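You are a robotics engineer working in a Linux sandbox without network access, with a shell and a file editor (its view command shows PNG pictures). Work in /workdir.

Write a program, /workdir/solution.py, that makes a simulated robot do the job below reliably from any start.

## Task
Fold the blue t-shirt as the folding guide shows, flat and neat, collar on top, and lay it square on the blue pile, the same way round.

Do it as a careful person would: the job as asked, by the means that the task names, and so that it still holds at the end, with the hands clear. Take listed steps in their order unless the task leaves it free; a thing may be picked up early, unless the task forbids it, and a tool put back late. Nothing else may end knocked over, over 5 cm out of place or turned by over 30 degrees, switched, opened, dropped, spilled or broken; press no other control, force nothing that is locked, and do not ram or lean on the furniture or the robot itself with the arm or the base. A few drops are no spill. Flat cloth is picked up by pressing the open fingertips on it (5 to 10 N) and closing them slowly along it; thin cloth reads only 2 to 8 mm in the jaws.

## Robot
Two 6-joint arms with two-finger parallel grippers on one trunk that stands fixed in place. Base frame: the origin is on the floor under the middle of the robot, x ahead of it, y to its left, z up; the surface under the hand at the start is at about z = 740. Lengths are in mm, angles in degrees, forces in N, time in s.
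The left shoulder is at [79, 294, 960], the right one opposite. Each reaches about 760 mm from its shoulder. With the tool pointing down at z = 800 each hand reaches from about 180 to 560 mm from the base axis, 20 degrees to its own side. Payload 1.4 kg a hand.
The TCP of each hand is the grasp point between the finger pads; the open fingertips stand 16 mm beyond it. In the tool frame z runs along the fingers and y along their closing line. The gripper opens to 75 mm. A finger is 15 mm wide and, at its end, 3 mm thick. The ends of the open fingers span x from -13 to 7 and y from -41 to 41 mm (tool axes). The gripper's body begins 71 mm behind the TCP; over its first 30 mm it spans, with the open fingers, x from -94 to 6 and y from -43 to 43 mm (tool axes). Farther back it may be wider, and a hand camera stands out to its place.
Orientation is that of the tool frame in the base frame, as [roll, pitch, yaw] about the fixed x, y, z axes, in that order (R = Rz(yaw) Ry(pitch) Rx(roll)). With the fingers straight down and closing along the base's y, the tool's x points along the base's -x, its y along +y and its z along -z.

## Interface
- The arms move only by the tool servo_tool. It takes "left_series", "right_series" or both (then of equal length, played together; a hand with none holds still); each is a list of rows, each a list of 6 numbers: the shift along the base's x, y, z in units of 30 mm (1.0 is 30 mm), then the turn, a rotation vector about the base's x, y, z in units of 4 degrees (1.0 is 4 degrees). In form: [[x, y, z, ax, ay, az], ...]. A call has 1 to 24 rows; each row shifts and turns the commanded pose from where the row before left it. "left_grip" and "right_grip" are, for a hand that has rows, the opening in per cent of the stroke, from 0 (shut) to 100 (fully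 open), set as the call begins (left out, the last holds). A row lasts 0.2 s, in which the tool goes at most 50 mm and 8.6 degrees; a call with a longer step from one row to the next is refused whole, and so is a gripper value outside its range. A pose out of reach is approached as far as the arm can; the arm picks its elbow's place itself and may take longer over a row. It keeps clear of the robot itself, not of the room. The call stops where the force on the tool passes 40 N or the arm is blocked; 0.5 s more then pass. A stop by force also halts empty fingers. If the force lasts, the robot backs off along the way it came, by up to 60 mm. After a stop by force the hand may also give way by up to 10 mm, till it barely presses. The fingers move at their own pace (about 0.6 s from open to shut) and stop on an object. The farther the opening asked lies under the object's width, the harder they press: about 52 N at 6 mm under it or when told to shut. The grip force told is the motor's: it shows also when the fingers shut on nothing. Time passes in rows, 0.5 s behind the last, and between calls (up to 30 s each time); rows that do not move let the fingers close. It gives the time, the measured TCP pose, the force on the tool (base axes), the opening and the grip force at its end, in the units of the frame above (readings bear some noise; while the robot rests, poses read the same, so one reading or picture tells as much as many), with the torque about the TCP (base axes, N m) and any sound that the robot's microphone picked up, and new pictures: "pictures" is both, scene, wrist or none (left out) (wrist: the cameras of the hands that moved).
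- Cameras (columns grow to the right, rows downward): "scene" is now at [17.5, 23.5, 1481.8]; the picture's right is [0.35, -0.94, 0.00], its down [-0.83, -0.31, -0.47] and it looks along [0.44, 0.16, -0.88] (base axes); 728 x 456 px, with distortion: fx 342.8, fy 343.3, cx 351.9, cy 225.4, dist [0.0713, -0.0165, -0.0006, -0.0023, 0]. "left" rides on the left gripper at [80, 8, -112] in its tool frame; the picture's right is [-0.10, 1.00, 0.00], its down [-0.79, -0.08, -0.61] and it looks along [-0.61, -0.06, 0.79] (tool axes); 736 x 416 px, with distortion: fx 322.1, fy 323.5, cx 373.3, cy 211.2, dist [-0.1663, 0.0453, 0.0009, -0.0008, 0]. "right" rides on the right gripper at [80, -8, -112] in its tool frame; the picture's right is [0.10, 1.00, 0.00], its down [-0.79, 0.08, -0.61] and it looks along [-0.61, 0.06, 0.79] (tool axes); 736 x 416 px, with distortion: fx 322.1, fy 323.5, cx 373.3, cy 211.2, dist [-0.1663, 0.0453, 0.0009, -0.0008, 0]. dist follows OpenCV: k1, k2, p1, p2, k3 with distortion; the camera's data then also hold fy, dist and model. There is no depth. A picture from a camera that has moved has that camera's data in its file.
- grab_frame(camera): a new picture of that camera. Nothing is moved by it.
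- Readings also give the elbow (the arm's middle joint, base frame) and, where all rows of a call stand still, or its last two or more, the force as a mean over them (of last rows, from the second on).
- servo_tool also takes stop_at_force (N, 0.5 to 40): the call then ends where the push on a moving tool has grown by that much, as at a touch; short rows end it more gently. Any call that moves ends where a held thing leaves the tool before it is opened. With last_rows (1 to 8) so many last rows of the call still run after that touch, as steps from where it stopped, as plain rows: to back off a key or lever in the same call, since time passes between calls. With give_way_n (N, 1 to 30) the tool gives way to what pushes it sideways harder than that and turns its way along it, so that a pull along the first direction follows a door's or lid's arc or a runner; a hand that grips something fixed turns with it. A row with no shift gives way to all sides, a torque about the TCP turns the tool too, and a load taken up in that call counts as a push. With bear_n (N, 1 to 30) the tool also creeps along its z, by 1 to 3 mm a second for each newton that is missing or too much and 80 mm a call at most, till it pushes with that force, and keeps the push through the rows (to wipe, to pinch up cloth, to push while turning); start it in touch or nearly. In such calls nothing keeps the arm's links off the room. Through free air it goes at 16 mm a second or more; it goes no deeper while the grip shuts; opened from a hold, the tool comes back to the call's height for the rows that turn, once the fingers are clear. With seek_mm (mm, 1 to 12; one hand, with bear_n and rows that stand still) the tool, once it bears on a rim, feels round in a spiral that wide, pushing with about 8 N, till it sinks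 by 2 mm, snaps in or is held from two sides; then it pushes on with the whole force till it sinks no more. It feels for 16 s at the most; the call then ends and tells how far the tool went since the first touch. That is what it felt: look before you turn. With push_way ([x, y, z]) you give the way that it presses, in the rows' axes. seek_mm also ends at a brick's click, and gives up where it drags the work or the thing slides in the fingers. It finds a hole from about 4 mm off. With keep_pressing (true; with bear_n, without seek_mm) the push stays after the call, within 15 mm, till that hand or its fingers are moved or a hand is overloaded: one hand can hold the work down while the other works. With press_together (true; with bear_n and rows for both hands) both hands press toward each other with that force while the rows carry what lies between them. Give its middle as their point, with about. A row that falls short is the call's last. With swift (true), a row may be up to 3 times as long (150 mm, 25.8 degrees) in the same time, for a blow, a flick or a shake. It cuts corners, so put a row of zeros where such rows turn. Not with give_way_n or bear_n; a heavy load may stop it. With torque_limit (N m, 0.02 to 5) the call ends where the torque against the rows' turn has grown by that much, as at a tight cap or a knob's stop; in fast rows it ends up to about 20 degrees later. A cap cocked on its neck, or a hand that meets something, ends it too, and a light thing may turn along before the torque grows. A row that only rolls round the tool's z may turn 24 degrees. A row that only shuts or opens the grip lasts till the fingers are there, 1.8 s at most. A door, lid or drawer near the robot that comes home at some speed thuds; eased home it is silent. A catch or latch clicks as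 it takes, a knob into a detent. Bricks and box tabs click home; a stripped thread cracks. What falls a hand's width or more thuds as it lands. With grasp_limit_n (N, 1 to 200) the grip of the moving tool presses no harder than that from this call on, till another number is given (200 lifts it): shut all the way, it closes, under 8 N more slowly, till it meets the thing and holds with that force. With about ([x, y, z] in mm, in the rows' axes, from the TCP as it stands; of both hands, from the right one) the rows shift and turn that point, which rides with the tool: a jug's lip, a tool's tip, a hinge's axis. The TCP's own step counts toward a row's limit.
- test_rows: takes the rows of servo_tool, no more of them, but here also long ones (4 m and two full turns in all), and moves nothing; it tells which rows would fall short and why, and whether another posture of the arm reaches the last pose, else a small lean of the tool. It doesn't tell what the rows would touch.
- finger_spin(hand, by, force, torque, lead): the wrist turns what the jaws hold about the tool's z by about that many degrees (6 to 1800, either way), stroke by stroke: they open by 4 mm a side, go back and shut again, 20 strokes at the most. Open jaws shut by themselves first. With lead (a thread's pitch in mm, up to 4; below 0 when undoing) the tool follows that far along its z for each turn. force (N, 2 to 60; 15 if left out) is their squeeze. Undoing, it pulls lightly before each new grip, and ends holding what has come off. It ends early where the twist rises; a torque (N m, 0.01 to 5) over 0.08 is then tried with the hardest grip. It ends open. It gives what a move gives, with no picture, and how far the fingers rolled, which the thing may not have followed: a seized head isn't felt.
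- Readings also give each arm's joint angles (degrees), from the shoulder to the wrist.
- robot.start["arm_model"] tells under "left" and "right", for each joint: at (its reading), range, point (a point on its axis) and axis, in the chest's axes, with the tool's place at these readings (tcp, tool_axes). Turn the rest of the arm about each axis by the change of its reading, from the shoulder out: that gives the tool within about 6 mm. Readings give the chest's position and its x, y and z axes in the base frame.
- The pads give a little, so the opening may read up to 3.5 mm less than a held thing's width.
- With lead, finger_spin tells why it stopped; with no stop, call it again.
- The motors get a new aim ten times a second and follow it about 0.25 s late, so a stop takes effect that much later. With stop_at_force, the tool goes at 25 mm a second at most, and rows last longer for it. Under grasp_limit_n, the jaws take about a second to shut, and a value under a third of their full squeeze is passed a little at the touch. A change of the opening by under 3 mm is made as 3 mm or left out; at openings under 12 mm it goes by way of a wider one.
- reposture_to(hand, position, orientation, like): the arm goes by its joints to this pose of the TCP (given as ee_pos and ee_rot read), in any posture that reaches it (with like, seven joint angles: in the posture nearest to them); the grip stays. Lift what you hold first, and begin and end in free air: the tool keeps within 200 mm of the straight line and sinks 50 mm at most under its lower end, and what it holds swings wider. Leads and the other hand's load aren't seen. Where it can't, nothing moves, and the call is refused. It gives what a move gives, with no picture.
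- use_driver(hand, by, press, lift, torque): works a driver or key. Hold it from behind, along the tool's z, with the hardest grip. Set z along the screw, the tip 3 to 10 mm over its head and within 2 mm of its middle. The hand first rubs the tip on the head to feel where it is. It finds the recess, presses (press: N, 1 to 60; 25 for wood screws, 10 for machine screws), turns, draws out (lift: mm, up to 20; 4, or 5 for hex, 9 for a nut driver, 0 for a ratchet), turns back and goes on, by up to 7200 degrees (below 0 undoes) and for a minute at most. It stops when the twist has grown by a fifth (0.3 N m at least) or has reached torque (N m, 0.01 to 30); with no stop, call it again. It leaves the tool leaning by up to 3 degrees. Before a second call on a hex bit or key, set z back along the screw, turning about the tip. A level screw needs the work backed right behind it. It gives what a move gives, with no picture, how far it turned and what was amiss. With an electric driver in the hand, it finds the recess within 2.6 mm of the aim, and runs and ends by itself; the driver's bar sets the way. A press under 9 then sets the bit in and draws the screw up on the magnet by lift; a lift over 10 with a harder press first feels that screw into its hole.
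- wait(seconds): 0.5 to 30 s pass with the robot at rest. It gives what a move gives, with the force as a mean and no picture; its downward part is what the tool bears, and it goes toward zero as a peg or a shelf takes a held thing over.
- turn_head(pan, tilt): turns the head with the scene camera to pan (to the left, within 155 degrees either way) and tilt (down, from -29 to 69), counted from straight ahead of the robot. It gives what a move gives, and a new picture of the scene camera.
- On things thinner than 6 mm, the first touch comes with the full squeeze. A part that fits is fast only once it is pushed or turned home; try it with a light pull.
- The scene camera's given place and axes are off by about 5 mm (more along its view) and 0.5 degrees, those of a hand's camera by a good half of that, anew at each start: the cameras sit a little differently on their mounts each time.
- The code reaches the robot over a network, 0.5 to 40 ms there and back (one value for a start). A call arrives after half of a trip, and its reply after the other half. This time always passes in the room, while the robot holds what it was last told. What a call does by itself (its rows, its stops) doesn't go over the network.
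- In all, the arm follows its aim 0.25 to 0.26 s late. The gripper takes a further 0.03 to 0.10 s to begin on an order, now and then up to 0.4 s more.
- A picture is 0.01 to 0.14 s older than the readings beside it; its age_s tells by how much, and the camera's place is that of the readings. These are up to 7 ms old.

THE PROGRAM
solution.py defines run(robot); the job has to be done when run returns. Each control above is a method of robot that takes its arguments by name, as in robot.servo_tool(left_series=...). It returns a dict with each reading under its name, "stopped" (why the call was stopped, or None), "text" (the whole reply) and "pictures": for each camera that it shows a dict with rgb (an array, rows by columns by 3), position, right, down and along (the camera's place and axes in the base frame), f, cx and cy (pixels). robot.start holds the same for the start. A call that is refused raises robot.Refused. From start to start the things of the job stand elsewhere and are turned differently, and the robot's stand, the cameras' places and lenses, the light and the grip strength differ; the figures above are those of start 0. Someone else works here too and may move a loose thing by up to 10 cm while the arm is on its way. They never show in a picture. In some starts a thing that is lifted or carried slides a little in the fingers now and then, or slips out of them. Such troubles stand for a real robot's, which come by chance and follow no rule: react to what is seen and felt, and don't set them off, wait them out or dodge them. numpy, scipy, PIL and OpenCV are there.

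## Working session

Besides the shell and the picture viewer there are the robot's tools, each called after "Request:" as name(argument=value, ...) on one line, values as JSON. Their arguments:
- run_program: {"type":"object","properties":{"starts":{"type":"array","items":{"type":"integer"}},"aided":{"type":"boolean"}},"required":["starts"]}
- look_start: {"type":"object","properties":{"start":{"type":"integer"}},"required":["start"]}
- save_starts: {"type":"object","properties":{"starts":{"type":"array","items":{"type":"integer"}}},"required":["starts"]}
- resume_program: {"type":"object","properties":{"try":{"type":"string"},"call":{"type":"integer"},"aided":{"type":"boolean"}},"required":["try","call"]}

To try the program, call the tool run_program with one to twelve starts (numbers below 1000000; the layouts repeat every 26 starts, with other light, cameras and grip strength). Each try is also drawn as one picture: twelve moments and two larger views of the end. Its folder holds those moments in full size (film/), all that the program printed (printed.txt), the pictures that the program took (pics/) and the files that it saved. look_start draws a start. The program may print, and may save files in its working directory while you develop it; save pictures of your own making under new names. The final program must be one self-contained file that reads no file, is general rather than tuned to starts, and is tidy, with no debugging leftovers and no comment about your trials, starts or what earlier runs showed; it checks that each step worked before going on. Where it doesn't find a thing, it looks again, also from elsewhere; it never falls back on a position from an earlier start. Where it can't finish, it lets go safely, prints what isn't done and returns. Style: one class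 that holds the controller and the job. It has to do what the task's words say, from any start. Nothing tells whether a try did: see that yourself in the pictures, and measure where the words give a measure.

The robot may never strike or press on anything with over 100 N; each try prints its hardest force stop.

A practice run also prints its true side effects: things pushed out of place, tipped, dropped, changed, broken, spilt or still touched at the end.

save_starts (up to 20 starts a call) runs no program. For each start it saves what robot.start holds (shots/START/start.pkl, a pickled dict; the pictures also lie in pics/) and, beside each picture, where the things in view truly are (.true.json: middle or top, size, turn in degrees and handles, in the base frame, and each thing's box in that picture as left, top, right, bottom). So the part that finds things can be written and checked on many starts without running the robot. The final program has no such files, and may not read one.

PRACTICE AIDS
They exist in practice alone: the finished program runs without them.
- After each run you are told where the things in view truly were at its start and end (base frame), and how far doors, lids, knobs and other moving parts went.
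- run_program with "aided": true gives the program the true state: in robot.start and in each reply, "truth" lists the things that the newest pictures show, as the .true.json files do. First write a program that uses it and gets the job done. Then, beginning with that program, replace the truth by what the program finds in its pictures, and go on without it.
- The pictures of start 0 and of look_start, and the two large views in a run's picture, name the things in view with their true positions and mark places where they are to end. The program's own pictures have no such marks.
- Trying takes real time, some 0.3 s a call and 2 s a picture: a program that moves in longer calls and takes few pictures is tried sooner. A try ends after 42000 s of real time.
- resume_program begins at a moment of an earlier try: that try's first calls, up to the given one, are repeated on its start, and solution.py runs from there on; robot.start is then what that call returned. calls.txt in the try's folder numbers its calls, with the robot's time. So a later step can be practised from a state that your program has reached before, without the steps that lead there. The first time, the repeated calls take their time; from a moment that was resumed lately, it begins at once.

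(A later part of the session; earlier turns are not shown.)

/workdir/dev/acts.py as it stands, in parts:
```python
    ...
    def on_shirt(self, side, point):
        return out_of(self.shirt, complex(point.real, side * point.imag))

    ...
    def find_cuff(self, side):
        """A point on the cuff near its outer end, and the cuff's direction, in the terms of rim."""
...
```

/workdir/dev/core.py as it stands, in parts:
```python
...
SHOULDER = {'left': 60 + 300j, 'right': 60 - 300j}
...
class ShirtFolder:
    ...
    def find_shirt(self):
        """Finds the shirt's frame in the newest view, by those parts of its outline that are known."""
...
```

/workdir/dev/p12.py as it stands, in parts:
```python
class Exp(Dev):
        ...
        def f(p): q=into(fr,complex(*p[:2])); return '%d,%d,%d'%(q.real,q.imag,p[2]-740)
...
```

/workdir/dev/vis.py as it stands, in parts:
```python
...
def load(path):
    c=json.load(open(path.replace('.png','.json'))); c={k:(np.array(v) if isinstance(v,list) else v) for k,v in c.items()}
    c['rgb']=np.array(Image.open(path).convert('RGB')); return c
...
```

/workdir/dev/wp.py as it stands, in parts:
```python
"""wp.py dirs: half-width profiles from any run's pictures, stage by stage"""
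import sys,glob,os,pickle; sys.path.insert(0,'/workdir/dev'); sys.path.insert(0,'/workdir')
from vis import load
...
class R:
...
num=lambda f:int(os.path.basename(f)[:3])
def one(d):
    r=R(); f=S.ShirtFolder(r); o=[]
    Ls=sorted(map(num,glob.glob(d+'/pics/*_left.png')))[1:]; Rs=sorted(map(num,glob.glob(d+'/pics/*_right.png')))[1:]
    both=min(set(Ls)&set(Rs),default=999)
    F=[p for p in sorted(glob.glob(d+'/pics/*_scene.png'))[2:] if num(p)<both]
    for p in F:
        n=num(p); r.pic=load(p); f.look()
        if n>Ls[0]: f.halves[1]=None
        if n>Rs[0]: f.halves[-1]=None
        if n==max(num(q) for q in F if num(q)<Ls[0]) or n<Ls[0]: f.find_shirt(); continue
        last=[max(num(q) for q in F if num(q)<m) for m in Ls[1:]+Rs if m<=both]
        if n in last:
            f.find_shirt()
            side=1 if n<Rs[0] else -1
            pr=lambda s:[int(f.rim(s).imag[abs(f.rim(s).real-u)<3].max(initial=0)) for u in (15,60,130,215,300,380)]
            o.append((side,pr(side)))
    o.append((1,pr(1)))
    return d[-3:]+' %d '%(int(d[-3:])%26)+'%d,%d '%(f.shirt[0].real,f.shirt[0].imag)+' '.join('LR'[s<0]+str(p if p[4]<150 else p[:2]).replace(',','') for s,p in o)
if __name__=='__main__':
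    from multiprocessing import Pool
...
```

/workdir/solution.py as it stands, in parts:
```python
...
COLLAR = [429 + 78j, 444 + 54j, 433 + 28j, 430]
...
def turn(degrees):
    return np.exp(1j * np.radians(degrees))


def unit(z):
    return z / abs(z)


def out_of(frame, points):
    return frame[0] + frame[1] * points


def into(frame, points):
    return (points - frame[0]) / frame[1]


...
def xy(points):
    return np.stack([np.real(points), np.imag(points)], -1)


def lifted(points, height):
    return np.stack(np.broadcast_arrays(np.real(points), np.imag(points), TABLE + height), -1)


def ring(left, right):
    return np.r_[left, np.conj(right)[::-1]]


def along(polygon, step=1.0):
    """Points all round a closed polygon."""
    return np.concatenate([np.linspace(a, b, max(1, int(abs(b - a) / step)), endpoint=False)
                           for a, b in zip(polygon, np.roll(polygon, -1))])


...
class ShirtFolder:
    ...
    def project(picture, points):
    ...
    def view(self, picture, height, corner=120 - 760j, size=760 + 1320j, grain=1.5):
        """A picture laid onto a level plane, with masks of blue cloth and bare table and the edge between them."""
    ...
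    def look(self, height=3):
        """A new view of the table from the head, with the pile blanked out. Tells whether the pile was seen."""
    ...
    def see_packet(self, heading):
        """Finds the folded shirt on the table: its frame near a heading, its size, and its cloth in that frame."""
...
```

View /tmp/v.png

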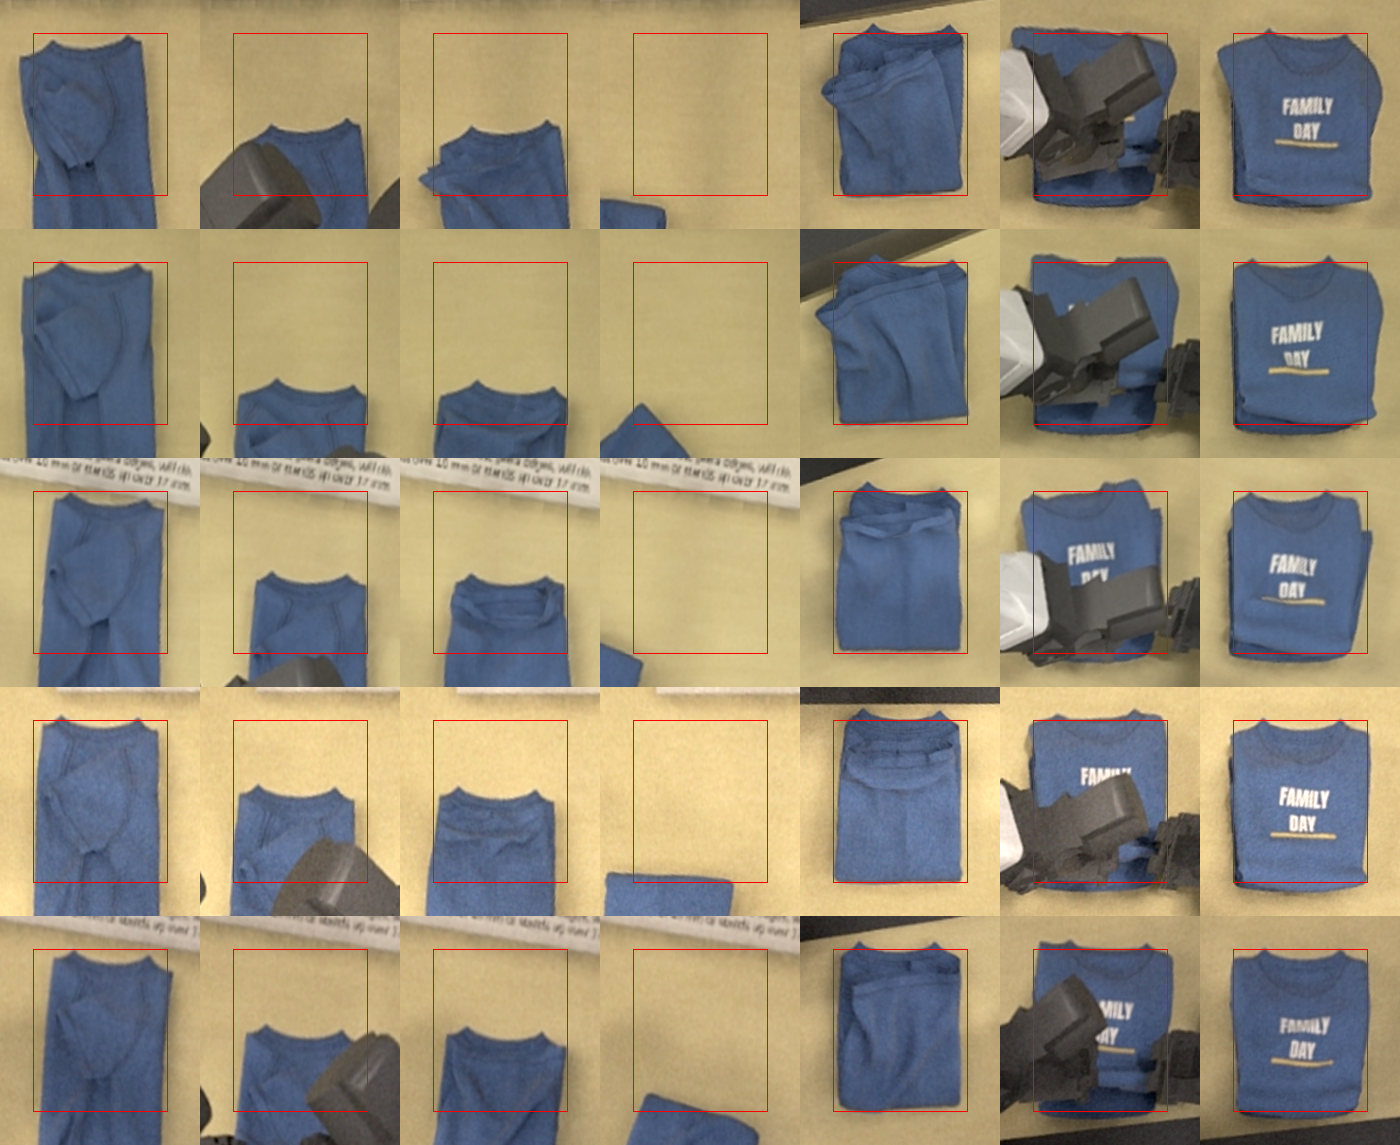

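```bash
cd /workdir/dev; cp ../solution.py /workdir/dev/solution_v26.py; cat > tw.py <<'E'
"""tw.py dirs: the packet's twist before and after each turn, and the laid width"""
import sys,glob,pickle; sys.path.insert(0,'/workdir/dev')
from wp import S,R,num,load,np
import cv2
def feat(f):
    c=f.packet.cloth; e=S.into(f.packet.frame,f.scene.edge); e=e[abs(e)<200]
    model=S.along(S.ring(S.COLLAR,S.COLLAR)-S.COLLAR[-1],3)
    necks,angles=np.meshgrid(np.arange(84,130,2)[:,None]+1j*np.arange(-34,35,2),np.arange(-14,15))
    g=S.out_of((necks[...,None],S.turn(angles[...,None])),model[model.real>-0.5])
    gaps=S.cKDTree(S.xy(e)).query(S.xy(g),distance_upper_bound=8)[0].clip(0,8).mean(-1)
    n=necks.flat[gaps.argmin()]; b=c.imag[abs(c.real+80)<12]; foot=-80+.5j*(b.max()+b.min())
    q=S.into((foot,S.unit(n-foot)),c); q=q[q.real>80]
    return int(np.angle(f.packet.frame[1],deg=True)%360),int(n.imag),int(q.imag.max()),int(q.imag.min())
def one(d):
  try:
    r=R(); f=S.ShirtFolder(r)
    Ls=sorted(map(num,glob.glob(d+'/pics/*_left.png')))[1:]; Rs=sorted(map(num,glob.glob(d+'/pics/*_right.png')))[1:]
    both=sorted(set(Ls)&set(Rs)); F=sorted(glob.glob(d+'/pics/*_scene.png')); before=lambda n:[p for p in F if num(p)<n][-1]
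    r.pic=load(before(both[-1])); f.look(); f.see_packet(-1); a=feat(f); P=f.pile
    def top(fr,h):
        grid=S.out_of(fr,(150-np.arange(0,300,1.6))[:,None]+1j*(135-np.arange(0,270,1.6)))
        c,rr=f.project(r.pic,S.lifted(grid,h)); im=cv2.remap(r.pic['rgb'],c,rr,cv2.INTER_CUBIC); return np.uint8(255*np.clip(im/190,0,1)**0.8)
    A=top(f.packet.frame,8)
    G=[p for p in F if num(p)>both[-1]]; k=[i for i in range(1,len(G)) if num(G[i])==num(G[i-1])+1][0]
    r.pic=load(G[k]); e=S.into(P,f.view(r.pic,68).edge); e=e[(abs(e.imag)<200)&(abs(e.real-60)<60)]
    return d[8:11]+'/'+d.split('start')[1],a,int(e.imag.max()-e.imag.min()),np.vstack([A,top(P,68)])
  except Exception as e: return None
if __name__=='__main__':
    from multiprocessing import Pool
    res=sorted([x for x in Pool(4).map(one,sys.argv[1:]) if x],key=lambda x:-x[1][2])
    print(len(res),np.percentile([x[1][2] for x in res],[5,25,50,75,90,95]),np.percentile([x[1][3] for x in res],[1,5,25,50,75,90]))
    for x in res[:16]: print(*x[:3])
    print('widest',[(x[0],x[1][2],x[2]) for x in sorted(res,key=lambda x:-x[2])[:12]])
    T=[cv2.putText(x[3].copy(),x[0],(2,12),0,0.45,(255,0,0)) for x in res[:16]]
    cv2.imwrite('/tmp/v.png',np.vstack([np.hstack(T[:8]),np.hstack(T[8:])])[...,::-1])
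E
python3 tw.py ../runs/{105,108,111,114,117,119,121,122,123}_start*
```

```text
103 [ 82.1  88.   91.   94.5  99.  109.9] [-99.96 -95.   -93.   -89.   -86.   -84.  ]
119/1014 (170, -28, 141, -83) 207
123/1044 (159, -20, 129, -80) 211
105/936 (159, -24, 118, -81) 201
123/1027 (169, -16, 117, -80) 226
108/992 (164, -22, 115, -83) 188
114/971 (161, -18, 110, -93) 209
108/966 (160, -24, 109, -79) 193
114/978 (162, 2, 100, -91) 208
108/949 (173, -12, 99, -84) 308
117/1003 (175, -4, 99, -92) 196
117/997 (162, -2, 99, -94) 206
122/1071 (163, -14, 99, -84) 201
123/1040 (158, -8, 98, -84) 199
121/1018 (165, -4, 97, -89) 198
121/1023 (167, 8, 97, -95) 200
122/1038 (162, -12, 97, -87) 194
widest [('108/949', 99, 308), ('108/953', 90, 243), ('123/1027', 117, 226), ('114/974', 80, 218), ('111/960', 95, 217), ('117/1001', 93, 212), ('123/1044', 129, 211), ('114/971', 110, 209), ('114/978', 100, 208), ('105/937', 96, 208), ('111/967', 93, 208), ('111/963', 90, 208)]
```

View /tmp/v.png

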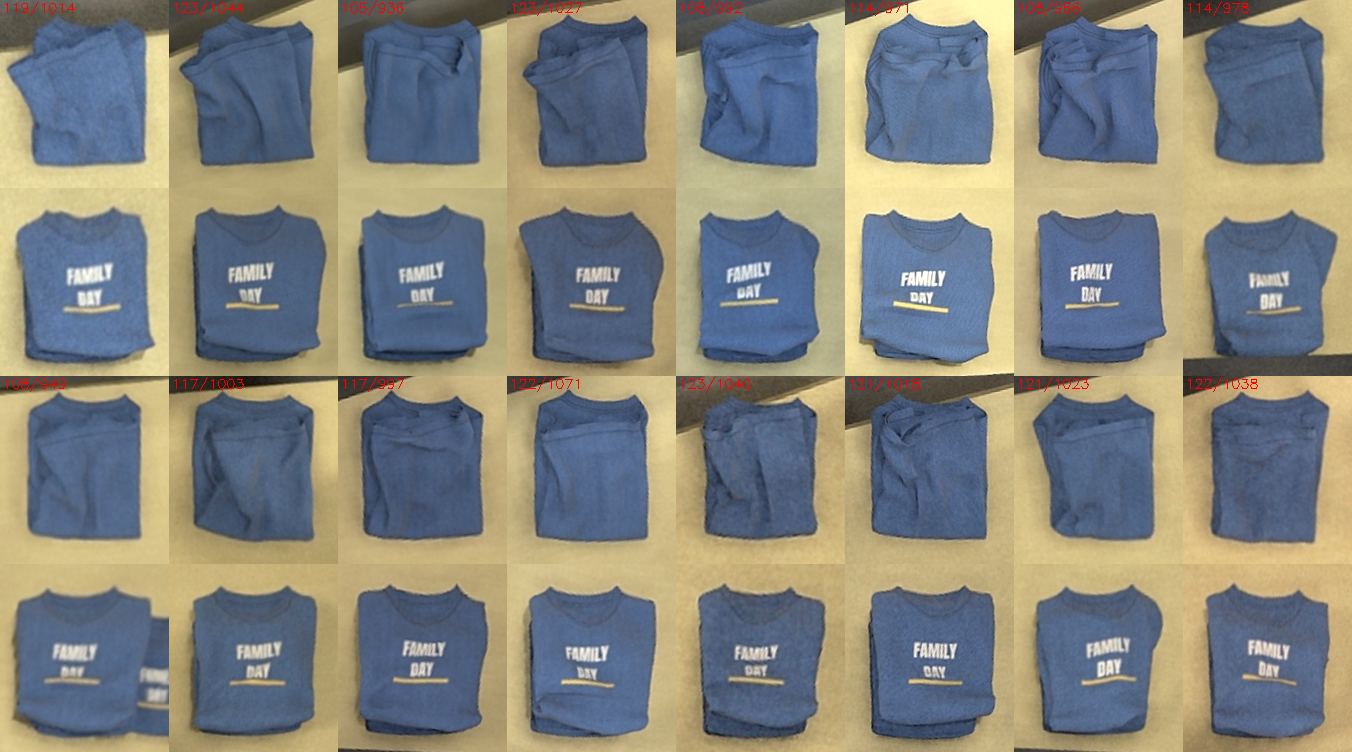

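```bash
cd /workdir/dev; cat > tw2.py <<'E'
import sys,glob; sys.path.insert(0,'/workdir/dev')
from tw import *
def one(d):
  try:
    r=R(); f=S.ShirtFolder(r)
    Ls=sorted(map(num,glob.glob(d+'/pics/*_left.png')))[1:]; Rs=sorted(map(num,glob.glob(d+'/pics/*_right.png')))[1:]
    both=sorted(set(Ls)&set(Rs)); F=sorted(glob.glob(d+'/pics/*_scene.png'))
    h=max(n for n in both if n<both[0]+36); A=[p for p in F if h<num(p)<both[-1]][2:]; o=[]
    for i,p in enumerate(A):
        r.pic=load(p); f.see_packet(S.turn(160) if i else 1); a=feat(f)
        if not o or abs(a[0]-o[-1][1])>2: o.append((num(p),)+a)
    return int(d.split('start')[1])%26,d[8:],o
  except Exception as e: return None
from multiprocessing import Pool
res=[x for x in Pool(4).map(one,sys.argv[1:]) if x]
print(np.percentile([x[2][1][1] for x in res if len(x[2])>1],[5,10,25,50,75,95]))
for x in sorted(res):
    if len(x[2])>2 or x[2][-1][3]>98 or x[0] in (0,4): print(*x)
E
python3 tw2.py ../runs/{105,108,111,114,117,119,121,122,123}_start*; cat mk.sh; cat devtail.py | head -50; cat p12.py p11.py | head -40
```

```text
[147.05 155.   161.   169.5  176.   180.  ]
0 105_start936 [(116, 353, -18, 110, -84), (129, 159, -24, 119, -82)]
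0 108_start962 [(110, 355, -10, 95, -83), (122, 165, -6, 90, -82)]
0 119_start1014 [(111, 356, -10, 102, -88), (123, 135, -10, 134, -90), (133, 171, -12, 131, -90)]
0 123_start1040 [(107, 357, -14, 102, -83), (120, 158, -6, 97, -85)]
3 105_start939 [(124, 9, -6, 86, -82), (137, 177, -10, 86, -78), (147, 167, 6, 81, -84)]
cd /workdir/dev; cat core.py acts.py devtail.py "$@" > ../solution.py
import os, sys, time, pickle
ARM={'left': {'at': [30.26, 14.54, 0.0, 94.37, 71.42, 90.22, 29.86], 'range': [[-148.0, 173.0], [-88.0, 118.0], [0.0, 0.0], [2.0, 175.0], [-88.0, 88.0], [2.0, 178.0], [-118.0, 118.0]], 'point': [[60.0, 300.0, -40.9], [77.3, 289.9, 0.0], [77.3, 289.9, 0.0], [134.5, 256.5, 255.5], [351.5, 129.9, 232.9], [385.3, 110.2, 158.7], [351.0, 130.3, 123.6]], 'axis': [[0.0, 0.0, -1.0], [0.504, 0.8637, 0.0], [0.0, 0.0, 0.0], [0.504, 0.8637, 0.0], [0.504, 0.8637, 0.0], [0.8637, -0.504, -0.0057], [0.003, -0.0062, 1.0]], 'slides': [False, False, False, False, False, False, False], 'tcp': [306.6, 131.5, -7.2], 'tool_axes': [[-1.0, 0.0071, 0.003], [0.0071, 1.0, 0.0062], [-0.003, 0.0062, -1.0]]}, 'right': {'at': [16.27, 13.65, 0.0, 95.47, 70.62, 89.68, 15.95], 'range': [[-148.0, 173.0], [-88.0, 118.0], [0.0, 0.0], [2.0, 175.0], [-88.0, 88.0], [2.0, 178.0], [-118.0, 118.0]], 'point': [[60.0, -300.0, -40.9], [79.2, -294.4, 0.0], [79.2, -294.4, 0.0], [139.0, -276.9, 256.5], [380.1, -206.5, 233.0], [418.3, -195.4, 159.2], [380.5, -206.2, 123.7]], 'axis': [[0.0, 0.0, 1.0], [-0.2802, 0.9599, 0.0], [0.0, 0.0, 0.0], [-0.2802, 0.9599, 0.0], [-0.2802, 0.9599, 0.0], [-0.9599, -0.2802, -0.0046], [0.0029, 0.0066, -1.0]], 'slides': [False, False, False, False, False, False, False], 'tcp': [336.9, -205.6, -7.4], 'tool_axes': [[-1.0, -0.0056, -0.0029], [-0.0057, 1.0, 0.0066], [0.0029, 0.0066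, -1.0]]}}
class Dev(ShirtFolder):
    shots={}
    def __init__(s,robot):
        robot.start.setdefault('arm_model',ARM); robot.start.setdefault('chest position',[0,0,960])
        super().__init__(robot); s.T0=time.time(); s.f=open('log.txt','w'); s.n=0
        s.start=int(os.getcwd().split('start')[-1].split('_')[0]) if 'start' in os.getcwd() else -1; s.v=s.start//26; s.k=int(os.path.basename(os.getcwd())[:3]) if os.path.basename(os.getcwd())[:3].isdigit() else 0
        class P:
            Refused=robot.Refused
            def __getattr__(_,name):
                def call(**a):
                    r=getattr(robot,name)(**a); s.n+=1
                    if name=='grab_frame' and r.get('truth'):
                        T=r['truth']; t=[x for x in T if x['name']=='blue t-shirt']
                        s.note(s.n,'look',{k:v for k,v in (t[0] if t else {}).items() if k in('centre','top_z','corners','own_corners','neck')},'PILE',[(x['centre'][:2],x['yaw']) for x in T if x['name'].startswith('folded')])
                    return r
                return call
        s.robot=P()
        for name in ('draw_near','fold_corner','fold_sleeve','fold_hem','turn_round','shift_pile','lay_on_pile'):
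            def wrap(*a,name=name,f=getattr(s,name)):
                s.note('STAGE',name,'call',s.n,'real %.0f'%(time.time()-s.T0))
                pickle.dump({k:getattr(s,k) for k in ('offset','aim','shirt','packet','pile','home','pile_height','halves','uppermost','hem_offset')},open('state_%03d.pkl'%s.n,'wb'))
                return f(*a)
            setattr(s,name,wrap)
    def note(s,*a): print(*a,file=s.f,flush=True)
    def profile(s,side):
        r=s.rim(side); return [int(r.imag[abs(r.real-u)<3].max(initial=0)) for u in (10,50,100,150,200,250,300,350,400)]
    def fr(s,f): return '%d,%d %.0fdeg'%(f[0].real,f[0].imag,np.angle(f[1],deg=True)) if f else None
    def look(s,*a): r=super().look(*a); s.note('pile',s.fr(s.pile),r); return r
    def find_shirt(s):
        r=super().find_shirt(); s.note('shirt',s.fr(s.shirt),round(r,2),s.shirt and (s.profile(1),s.profile(-1))); return r
    def see_packet(s,h): super().see_packet(h); s.note('packet',s.fr(s.packet.frame),np.round(s.packet.size))
    def collar_miss(s,b): r=super().collar_miss(b); s.note('pile',s.fr(s.pile),'MISS',np.round(r)); return r
    def see_strip(s,f,h):
        c=super().see_strip(f,h)
        if h>10:
            d=c.imag[abs(c.real+15)<25]; s.note('HEM left %.1f skew %.1f'%((d.max(initial=0)+d.min(initial=0))/2,sum(k*c.real[k*c.imag>45].min(initial=0) for k in (1,-1))))
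        return c
    def probe(s,half,length):
        for a,l in s.probes:
            way=s.laying(length,-72,a,l); s.carry(half,way); s.note('PROBE',a,l); s.collar_miss(); s.carry(half,way[-2::-1])
    probes=()
    def put_pile_back(s):
        if s.side_view and s.pile_height>PILE_HEIGHT:
            s.side_view=False; h=-1j*s.pile[1]; g=s.easy('left',out_of(s.pile,160j),52,h,45*h)
            s.move({'left':s.swing('left',g)},opening=75,pictures='wrist'); s.park(['left'])
        super().put_pile_back()
    side_view=False
    def push(s,*p): r=super().push(*p); s.note('FELT',s.offset['right'].round(1),r); return r
class Exp(Dev):
    pause=True
    def peek(s,tag):
        r=s.robot.grab_frame(camera='scene'); T=r['truth']; t=[x for x in T if x['name']=='blue t-shirt']
        L,R=[s.measured(h)[0] for h in HANDS]; m=complex(*(L+R)[:2]/2); fr=(m,-1j*unit(complex(*(L-R)[:2])))
        def f(p): q=into(fr,complex(*p[:2])); return '%d,%d,%d'%(q.real,q.imag,p[2]-740)
        if t: t=t[0]; s.note('PEEK',tag,'h %d span %d'%((L+R)[2]/2-740,np.linalg.norm(L-R)),'| own',*map(f,t['own_corners']),'| neck',f(t['neck']),'| corners',*map(f,t['corners']))
        else: s.note('PEEK',tag,'unseen')
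    def take_fold(s):
        r=super().take_fold()
        pickle.dump({**{k:getattr(s,k) for k in ('offset','aim','shirt','packet','pile','home','pile_height','halves','uppermost')},'held':r,'scene':SimpleNamespace(picture=s.scene.picture)},open('held_%03d.pkl'%s.n,'wb'))
        s.peek('held'); s.on=True
        return r
    on=False
    def carry(s,half,way):
        if not s.on: return super().carry(half,way)
        for part in ([[w] for w in way] if s.pause and len(way)==5 else [way]):
            s.move(s.abreast(half,part),speed=150,pictures='wrist' if len(way)>1 else 'none'); s.peek('carry')
def run(robot):
    b=Exp(robot); b.put_pile_back=lambda:None; b.run()
def run(robot):
    b=Dev(robot); b.park(); robot.turn_head(pan=-8,tilt=62); b.see_shirt(); S=b.shirt
    b.see_shirt=lambda:None
    for q in (310-190j,60-130j):
        p=out_of(S,q); b.slide({'right':p},complex(np.clip(p.real,300,480),60)-p,60)
    b.look(); b.packet=SimpleNamespace(frame=(332+120j,-1+0j)); b.home=b.pile
    x,y=np.clip(b.pile[0].real-50,320,430),-200
    try:
        b.shift_pile((complex(x,y),turn(np.interp(x,[320,400,430],[-5,0,8]))),160,b.in_reach)
        b.put_pile_back()
    except Failed as e: print(e)Traceback (most recent call last):
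  File "/workdir/dev/tw2.py", line 18, in <module>
    if len(x[2])>2 or x[2][-1][3]>98 or x[0] in (0,4): print(*x)
                      ~~~~^^^^
IndexError: list index out of range
```

```bash
cd /workdir/dev; sed -i 's/sys.argv\[1:\]) if x\]/sys.argv[1:]) if x and x[2]]/' tw2.py; python3 tw2.py ../runs/{105,108,111,114,117,119,121,122,123}_start*; python3 wp.py ../runs/105_start936 ../runs/108_start962 ../runs/119_start1014 ../runs/123_start{1040,1027,1044,1047}; for d in 119_start1014 123_start1044 123_start1027 108_start992; do echo $d $(grep grab_frame ../runs/$d/calls.txt | cut -d' ' -f1 | tr '\n' ' ') '|' $(ls ../runs/$d/pics | grep scene.png | cut -c1-3 | tail -n +3 | tr '\n' ' '); done
```

```text
[147.05 155.   161.   169.5  176.   180.  ]
0 105_start936 [(116, 353, -18, 110, -84), (129, 159, -24, 119, -82)]
0 108_start962 [(110, 355, -10, 95, -83), (122, 165, -6, 90, -82)]
0 119_start1014 [(111, 356, -10, 102, -88), (123, 135, -10, 134, -90), (133, 171, -12, 131, -90)]
0 123_start1040 [(107, 357, -14, 102, -83), (120, 158, -6, 97, -85)]
3 105_start939 [(124, 9, -6, 86, -82), (137, 177, -10, 86, -78), (147, 167, 6, 81, -84)]
3 121_start1017 [(110, 5, 4, 80, -84), (121, 156, 6, 83, -85), (129, 168, -2, 90, -83)]
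4 105_start940 [(115, 3, -26, 113, -80), (130, 170, -24, 113, -81)]
4 108_start966 [(122, 358, -26, 113, -82), (136, 160, -24, 109, -79)]
4 108_start992 [(104, 359, -22, 113, -82), (118, 164, -22, 115, -84)]
4 121_start1018 [(106, 1, -8, 98, -87), (118, 148, -2, 94, -90), (128, 165, -4, 97, -90)]
4 123_start1044 [(115, 359, -18, 102, -81), (127, 128, -18, 126, -80), (137, 159, -20, 130, -80)]
5 111_start967 [(126, 2, -2, 92, -86), (139, 166, -4, 94, -88), (151, 174, -2, 93, -87)]
5 122_start1071 [(112, 2, -14, 98, -82), (123, 163, -14, 99, -84)]
6 105_start942 [(104, 3, -2, 92, -89), (116, 180, -18, 101, -87), (127, 167, -2, 93, -90)]
6 121_start1020 [(103, 2, 2, 94, -91), (113, 176, 2, 95, -93), (138, 179, -4, 94, -93), (139, 176, 2, 95, -93)]
7 105_start943 [(111, 5, 0, 86, -85), (122, 180, 0, 85, -87), (133, 168, 4, 85, -91)]
8 105_start944 [(116, 346, -2, 89, -85), (126, 157, 2, 88, -86), (133, 177, 0, 88, -84)]
8 121_start1022 [(115, 345, 0, 84, -88), (127, 154, 6, 82, -91), (135, 175, 4, 82, -88)]
9 114_start971 [(149, 360, -14, 109, -92), (160, 161, -20, 111, -92)]
9 117_start997 [(129, 0, -6, 98, -89), (140, 162, -2, 99, -94)]
9 123_start1049 [(142, 358, -4, 99, -89), (153, 157, -4, 98, -91), (163, 168, -4, 97, -91)]
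12 108_start948 [(114, 15, 0, 84, -88), (120, 147, 4, 87, -89), (125, 177, -2, 84, -87)]
12 121_start1026 [(116, 12, 6, 84, -88), (124, 156, 2, 88, -88), (131, 175, 0, 92, -88)]
13 117_start1001 [(105, 357, 6, 92, -92), (117, 174, 4, 92, -96), (131, 167, 6, 93, -98)]
13 123_start1027 [(107, 8, -22, 124, -79), (114, 169, -16, 118, -80)]
14 117_start1002 [(144, 357, -4, 84, -85), (154, 176, -14, 89, -81), (163, 166, 4, 83, -86)]
14 122_start1028 [(135, 358, -4, 94, -89), (145, 177, 0, 91, -93), (154, 167, 2, 90, -95)]
15 108_start951 [(112, 18, 0, 93, -93), (124, 176, -2, 94, -92), (137, 167, 0, 94, -93)]
15 117_start1003 [(117, 15, -6, 99, -91), (130, 175, -4, 100, -92)]
16 108_start952 [(116, 360, -6, 95, -88), (124, 155, 2, 94, -91), (131, 175, 0, 94, -92)]
16 114_start978 [(128, 357, -2, 100, -86), (136, 162, 2, 100, -91)]
17 108_start953 [(119, 358, 2, 90, -94), (134, 138, 6, 92, -97), (146, 161, 6, 91, -97)]
17 119_start1005 [(127, 360, -4, 97, -92), (140, 139, 2, 93, -90), (151, 171, 0, 93, -92)]
17 122_start1031 [(135, 0, 2, 84, -91), (148, 154, 4, 88, -94), (159, 173, 2, 91, -92)]
19 111_start955 [(110, 356, 0, 88, -87), (123, 155, -2, 90, -87), (135, 176, -4, 91, -86)]
19 121_start1033 [(108, 356, 4, 86, -91), (120, 155, 6, 88, -94), (130, 172, 4, 88, -92)]
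24 111_start960 [(128, 359, -6, 96, -88), (136, 143, -2, 93, -92), (143, 174, -4, 96, -91)]
936 0 285,167 L[84 87] L[85 88 87 88 79 91] R[80 83] R[106 107 101 90 75 78] L[55 63 73 85 87 105]
962 0 276,132 L[75 81] L[74 80 80 82 86 90] R[78 82] R[83 84 83 80 78 76] L[73 79 83 86 90 93]
014 14 287,139 L[84 87] L[85 88 88 89 87 94] R[82 87] R[82 87 88 89 86 84] L[82 87 90 91 92 96]
040 14 282,133 L[80 82] L[79 84 87 91 90 96] R[85 87] R[82 85 86 89 87 88] L[79 82 86 86 84 87]
027 1 247,-19 L[81 85] L[82 84 86 82 77 90] R[70 71] R[86 85 80 75 67 61] L[76 82 89 92 97 110]
044 18 279,52 L[161 161] L[87 92] L[87 89 90 86 84 91] R[75 76] R[75 78 79 78 74 72] L[90 94 99 100 104 106]
047 21 216,61 L[82 89] L[82 86 87 85 86 85] R[72 77] R[73 78 83 82 82 81] L[82 87 90 90 88 85]
119_start1014 3 12 28 37 44 59 69 77 88 90 94 104 113 120 126 133 136 137 152 154 156 158 160 164 165 186 | 003 014 033 044 052 070 082 091 104 106 111 123 133 141 147 154 157 158 175 177 179 181 183 187 188 211
123_start1044 3 15 30 38 45 60 71 78 93 95 99 109 118 124 131 137 140 141 155 157 159 161 163 167 168 186 | 003 017 035 045 053 071 084 092 109 111 115 127 137 143 150 156 159 160 176 178 180 182 184 188 189 209
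123_start1027 3 18 27 34 48 60 67 83 85 91 97 104 111 118 121 122 138 140 142 144 146 150 151 172 | 003 021 032 040 057 071 079 098 100 107 114 122 129 136 139 140 158 160 162 164 166 170 171 194
108_start992 3 18 27 34 48 59 66 82 84 88 100 115 116 137 139 141 143 147 148 161 | 003 021 032 040 057 070 078 097 099 104 118 135 136 160 162 164 166 170 171 185
```

```bash
cd /workdir/dev; cat > sk.py <<'E'
"""sk.py dirs: slack seen while the right sleeve is held, and the widths that came of it"""
import sys,glob,pickle; sys.path.insert(0,'/workdir/dev')
from wp import S,R,num,load,np
import cv2
def one(d):
  try:
    r=R(); f=S.ShirtFolder(r)
    Ls=sorted(map(num,glob.glob(d+'/pics/*_left.png')))[1:]; Rs=sorted(map(num,glob.glob(d+'/pics/*_right.png')))[1:]
    both=min(set(Ls)&set(Rs)); Rs=[n for n in Rs if n<both]; Ls=[n for n in Ls if n<both]
    F=sorted(glob.glob(d+'/pics/*_scene.png')); before=lambda n:[p for p in F if num(p)<n][-1]
    r.pic=load(before(Ls[0])); f.look(); f.find_shirt(); f.halves[1]=None
    r.pic=load(before(Rs[0])); f.look(); f.find_shirt()
    rim=f.rim(1,20,400); s,w=np.polyfit(rim.real,rim.imag,1); f.halves={1:[1j*w,420+1j*(w+420*s)],-1:None}
    pr=lambda s:[int(f.rim(s).imag[abs(f.rim(s).real-u)<3].max(initial=0)) for u in (215,300,380)]
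    L0=pr(1)
    n=[n for i,n in enumerate(Rs) if len([p for p in F if n<num(p)<(Rs+[both])[i+1]])>=2][-1]
    r.pic=load(before(n)); f.look(); f.find_shirt(); E=f.on_shirt(-1,f.find_cuff(-1)[0]); dist=abs(E-S.SHOULDER['right']); fr=f.shirt
    def top():
        grid=S.out_of(fr,(470-np.arange(0,330,1.6))[:,None]+1j*(140-np.arange(0,280,1.6)))
        c,rr=f.project(r.pic,S.lifted(grid,3)); im=cv2.remap(r.pic['rgb'],c,rr,cv2.INTER_CUBIC); im=np.uint8(255*np.clip(im/190,0,1)**0.8)
        for y in (91,0,-91): cv2.line(im,(int((140-y)/1.6),0),(int((140-y)/1.6),300),(255,0,0))
        return im
    T=[top()]
    A=[p for p in F if num(p)>n]
    r.pic=load(A[0]); f.look(); rim=f.rim(-1,190,410); W=(rim.imag+0.08*(400-rim.real))[rim.imag<140]; T.append(top())
    slack=2*(np.percentile(W,70)-91) if len(W)>10 else 99; H=pr(-1); HL=pr(1)
    r.pic=load(A[1]); f.look(); T.append(top()); R1=pr(-1); L1=pr(1)
    f.halves[1]=None; f.find_shirt(); neck=S.into(fr,S.out_of(f.shirt,430)).imag
    return dict(d=d[8:11]+'/'+d.split('start')[1],lay=int(d.split('start')[1])%26,dist=int(dist),n=len(W),slack=int(slack),H=H,HL=HL,R1=R1,L0=L0,L1=L1,neck=int(neck),off=int((L1[2]-R1[2])/2-neck),im=np.vstack(T))
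  except Exception as e: return None
if __name__=='__main__':
    from multiprocessing import Pool
    res=sorted([x for x in Pool(4).map(one,sys.argv[1:]) if x],key=lambda x:-x['off']); pickle.dump(res,open('/tmp/sk.pkl','wb'))
    for x in res[:14]+res[14::9]: print(*[f'{k} {v}'.replace(',','') for k,v in x.items() if k!='im'])
    T=[cv2.putText(x['im'].copy(),x['d'],(2,12),0,0.45,(255,0,0)) for x in res[:7]+res[-20:-19]]
    cv2.imwrite('/tmp/v.png',np.hstack(T)[...,::-1])
E
python3 sk.py ../runs/{105,108,111,114,117,119,121,122,123}_start*
```

```text
d 108/992 lay 4 dist 482 n 30 slack 38 H [0 100 0] HL [79 72 74] R1 [88 90 96] L0 [79 72 77] L1 [81 76 86] neck -33 off 28
d 117/997 lay 9 dist 481 n 116 slack 49 H [103 0 114] HL [89 87 89] R1 [91 91 92] L0 [90 87 90] L1 [91 88 92] neck -27 off 27
d 105/940 lay 4 dist 498 n 47 slack 37 H [95 93 0] HL [78 74 81] R1 [85 82 91] L0 [78 72 81] L1 [78 74 81] neck -31 off 26
d 123/1027 lay 13 dist 462 n 133 slack 42 H [98 99 94] HL [81 75 84] R1 [86 84 85] L0 [82 77 90] L1 [81 78 86] neck -25 off 26
d 108/950 lay 14 dist 483 n 63 slack 24 H [87 87 0] HL [81 78 89] R1 [86 86 87] L0 [82 81 92] L1 [81 78 87] neck -21 off 21
d 105/936 lay 0 dist 488 n 17 slack 51 H [100 0 0] HL [88 78 85] R1 [86 86 98] L0 [88 79 91] L1 [88 79 86] neck -25 off 19
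d 123/1044 lay 4 dist 501 n 32 slack 37 H [94 0 0] HL [87 85 87] R1 [90 90 91] L0 [86 84 91] L1 [88 88 87] neck -21 off 19
d 122/1071 lay 5 dist 432 n 121 slack 33 H [98 0 88] HL [82 81 86] R1 [90 89 88] L0 [82 79 89] L1 [82 81 86] neck -18 off 17
d 105/934 lay 24 dist 456 n 103 slack 28 H [89 0 104] HL [79 79 85] R1 [92 83 91] L0 [79 79 86] L1 [79 79 85] neck -15 off 12
d 108/949 lay 13 dist 456 n 118 slack 41 H [99 99 100] HL [86 85 86] R1 [84 84 83] L0 [86 85 89] L1 [91 90 92] neck -7 off 11
d 108/962 lay 0 dist 510 n 50 slack 38 H [95 90 0] HL [83 86 87] R1 [82 81 81] L0 [82 86 90] L1 [84 86 88] neck -7 off 10
d 108/966 lay 4 dist 486 n 40 slack 41 H [96 0 0] HL [83 82 86] R1 [85 86 97] L0 [83 80 88] L1 [83 84 88] neck -14 off 10
d 123/1043 lay 3 dist 539 n 21 slack 34 H [93 0 0] HL [90 89 90] R1 [81 78 71] L0 [89 89 91] L1 [93 93 92] neck 0 off 10
d 119/1005 lay 17 dist 499 n 58 slack 39 H [93 95 0] HL [95 95 94] R1 [84 82 82] L0 [94 94 95] L1 [95 95 94] neck -3 off 9
d 121/1018 lay 4 dist 518 n 38 slack 19 H [84 0 0] HL [91 94 94] R1 [86 88 87] L0 [90 92 95] L1 [91 94 94] neck -6 off 9
d 117/1001 lay 13 dist 466 n 123 slack 15 H [87 81 90] HL [89 89 87] R1 [87 84 89] L0 [88 89 91] L1 [89 89 87] neck -7 off 6
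d 111/954 lay 18 dist 518 n 22 slack 25 H [87 0 0] HL [87 88 89] R1 [87 80 84] L0 [87 88 91] L1 [87 88 90] neck -1 off 4
d 123/1046 lay 6 dist 472 n 122 slack 23 H [93 91 95] HL [87 86 82] R1 [92 87 87] L0 [87 86 84] L1 [87 87 82] neck -5 off 3
d 122/1031 lay 17 dist 488 n 22 slack 22 H [87 0 0] HL [87 86 85] R1 [87 85 84] L0 [87 86 85] L1 [87 86 85] neck 0 off 1
d 121/1017 lay 3 dist 537 n 61 slack 26 H [90 0 0] HL [84 81 76] R1 [82 82 80] L0 [83 80 76] L1 [86 83 78] neck -1 off 0
d 119/1012 lay 24 dist 470 n 102 slack 40 H [97 0 95] HL [71 74 81] R1 [90 87 83] L0 [71 74 81] L1 [71 74 81] neck 0 off -1
d 119/1010 lay 22 dist 490 n 83 slack 37 H [88 99 107] HL [88 86 84] R1 [87 87 91] L0 [86 85 86] L1 [88 86 84] neck 0 off -3
d 111/959 lay 23 dist 445 n 89 slack 27 H [90 0 101] HL [94 94 92] R1 [90 84 92] L0 [94 94 93] L1 [94 94 92] neck 7 off -7
d 117/996 lay 8 dist 409 n 142 slack 23 H [91 90 93] HL [87 82 78] R1 [90 89 85] L0 [86 80 78] L1 [87 82 78] neck 7 off -11
d 105/943 lay 7 dist 481 n 63 slack 42 H [98 102 0] HL [84 80 75] R1 [86 85 86] L0 [85 81 78] L1 [86 82 77] neck 13 off -18
```

View /tmp/v.png

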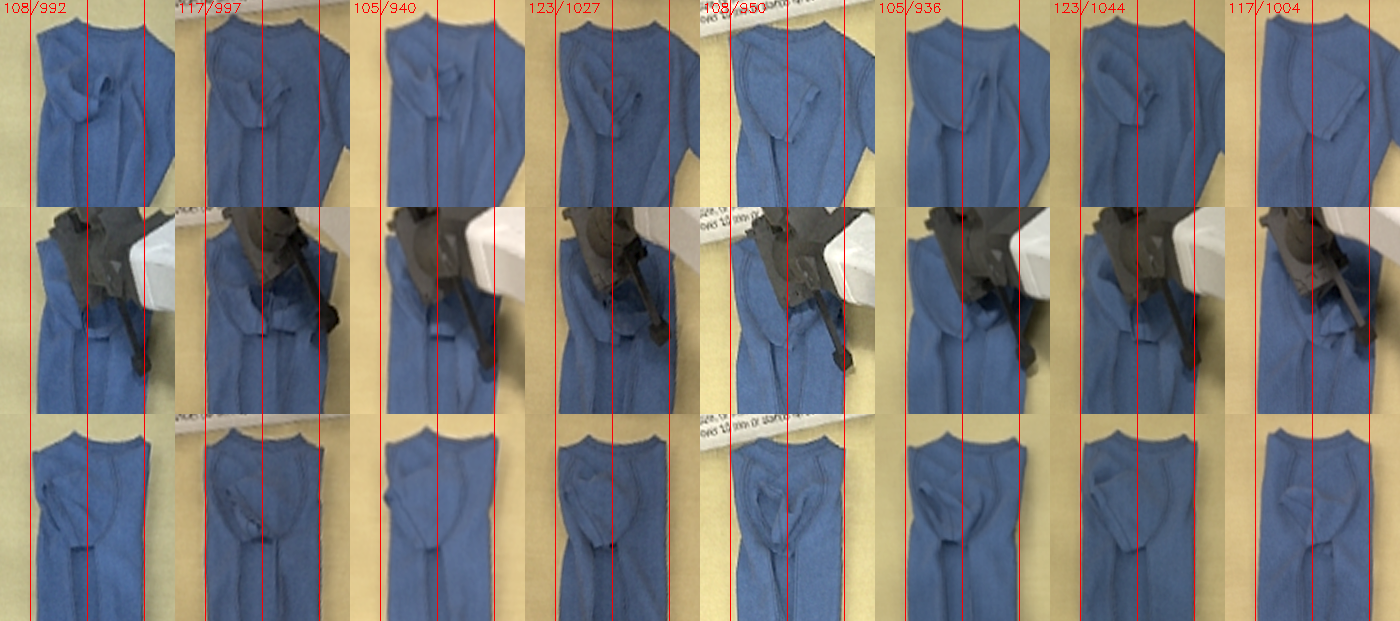

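```bash
cd /workdir; cmp solution.py runs/123_start1050/solution.py && echo same_as_run; cmp solution.py dev/solution_v26.py && echo same_as_v26; wc solution.py; python3 -m py_compile solution.py && echo compiles; grep -n "open(\|imwrite\|truth\|pickle\|np.save\|np.load" solution.py; grep -n "^class \|^def " solution.py; ls runs | tail -14
```

```text
same_as_run
same_as_v26
 1022  7208 58061 solution.py
compiles
41:class Failed(Exception):
45:def turn(degrees):
49:def unit(z):
53:def out_of(frame, points):
57:def into(frame, points):
61:def close_to(frame, other, slack):
65:def xy(points):
69:def lifted(points, height):
73:def ring(left, right):
77:def along(polygon, step=1.0):
83:def disc(radius):
87:def pose(tip, height, heading, lean=0j):
95:def parts(position, rotation):
103:class ShirtFolder:
1021:def run(robot):
122_start1045
122_start1071
123_start1027
123_start1039
123_start1040
123_start1041
123_start1042
123_start1043
123_start1044
123_start1046
123_start1047
123_start1048
123_start1049
123_start1050
```

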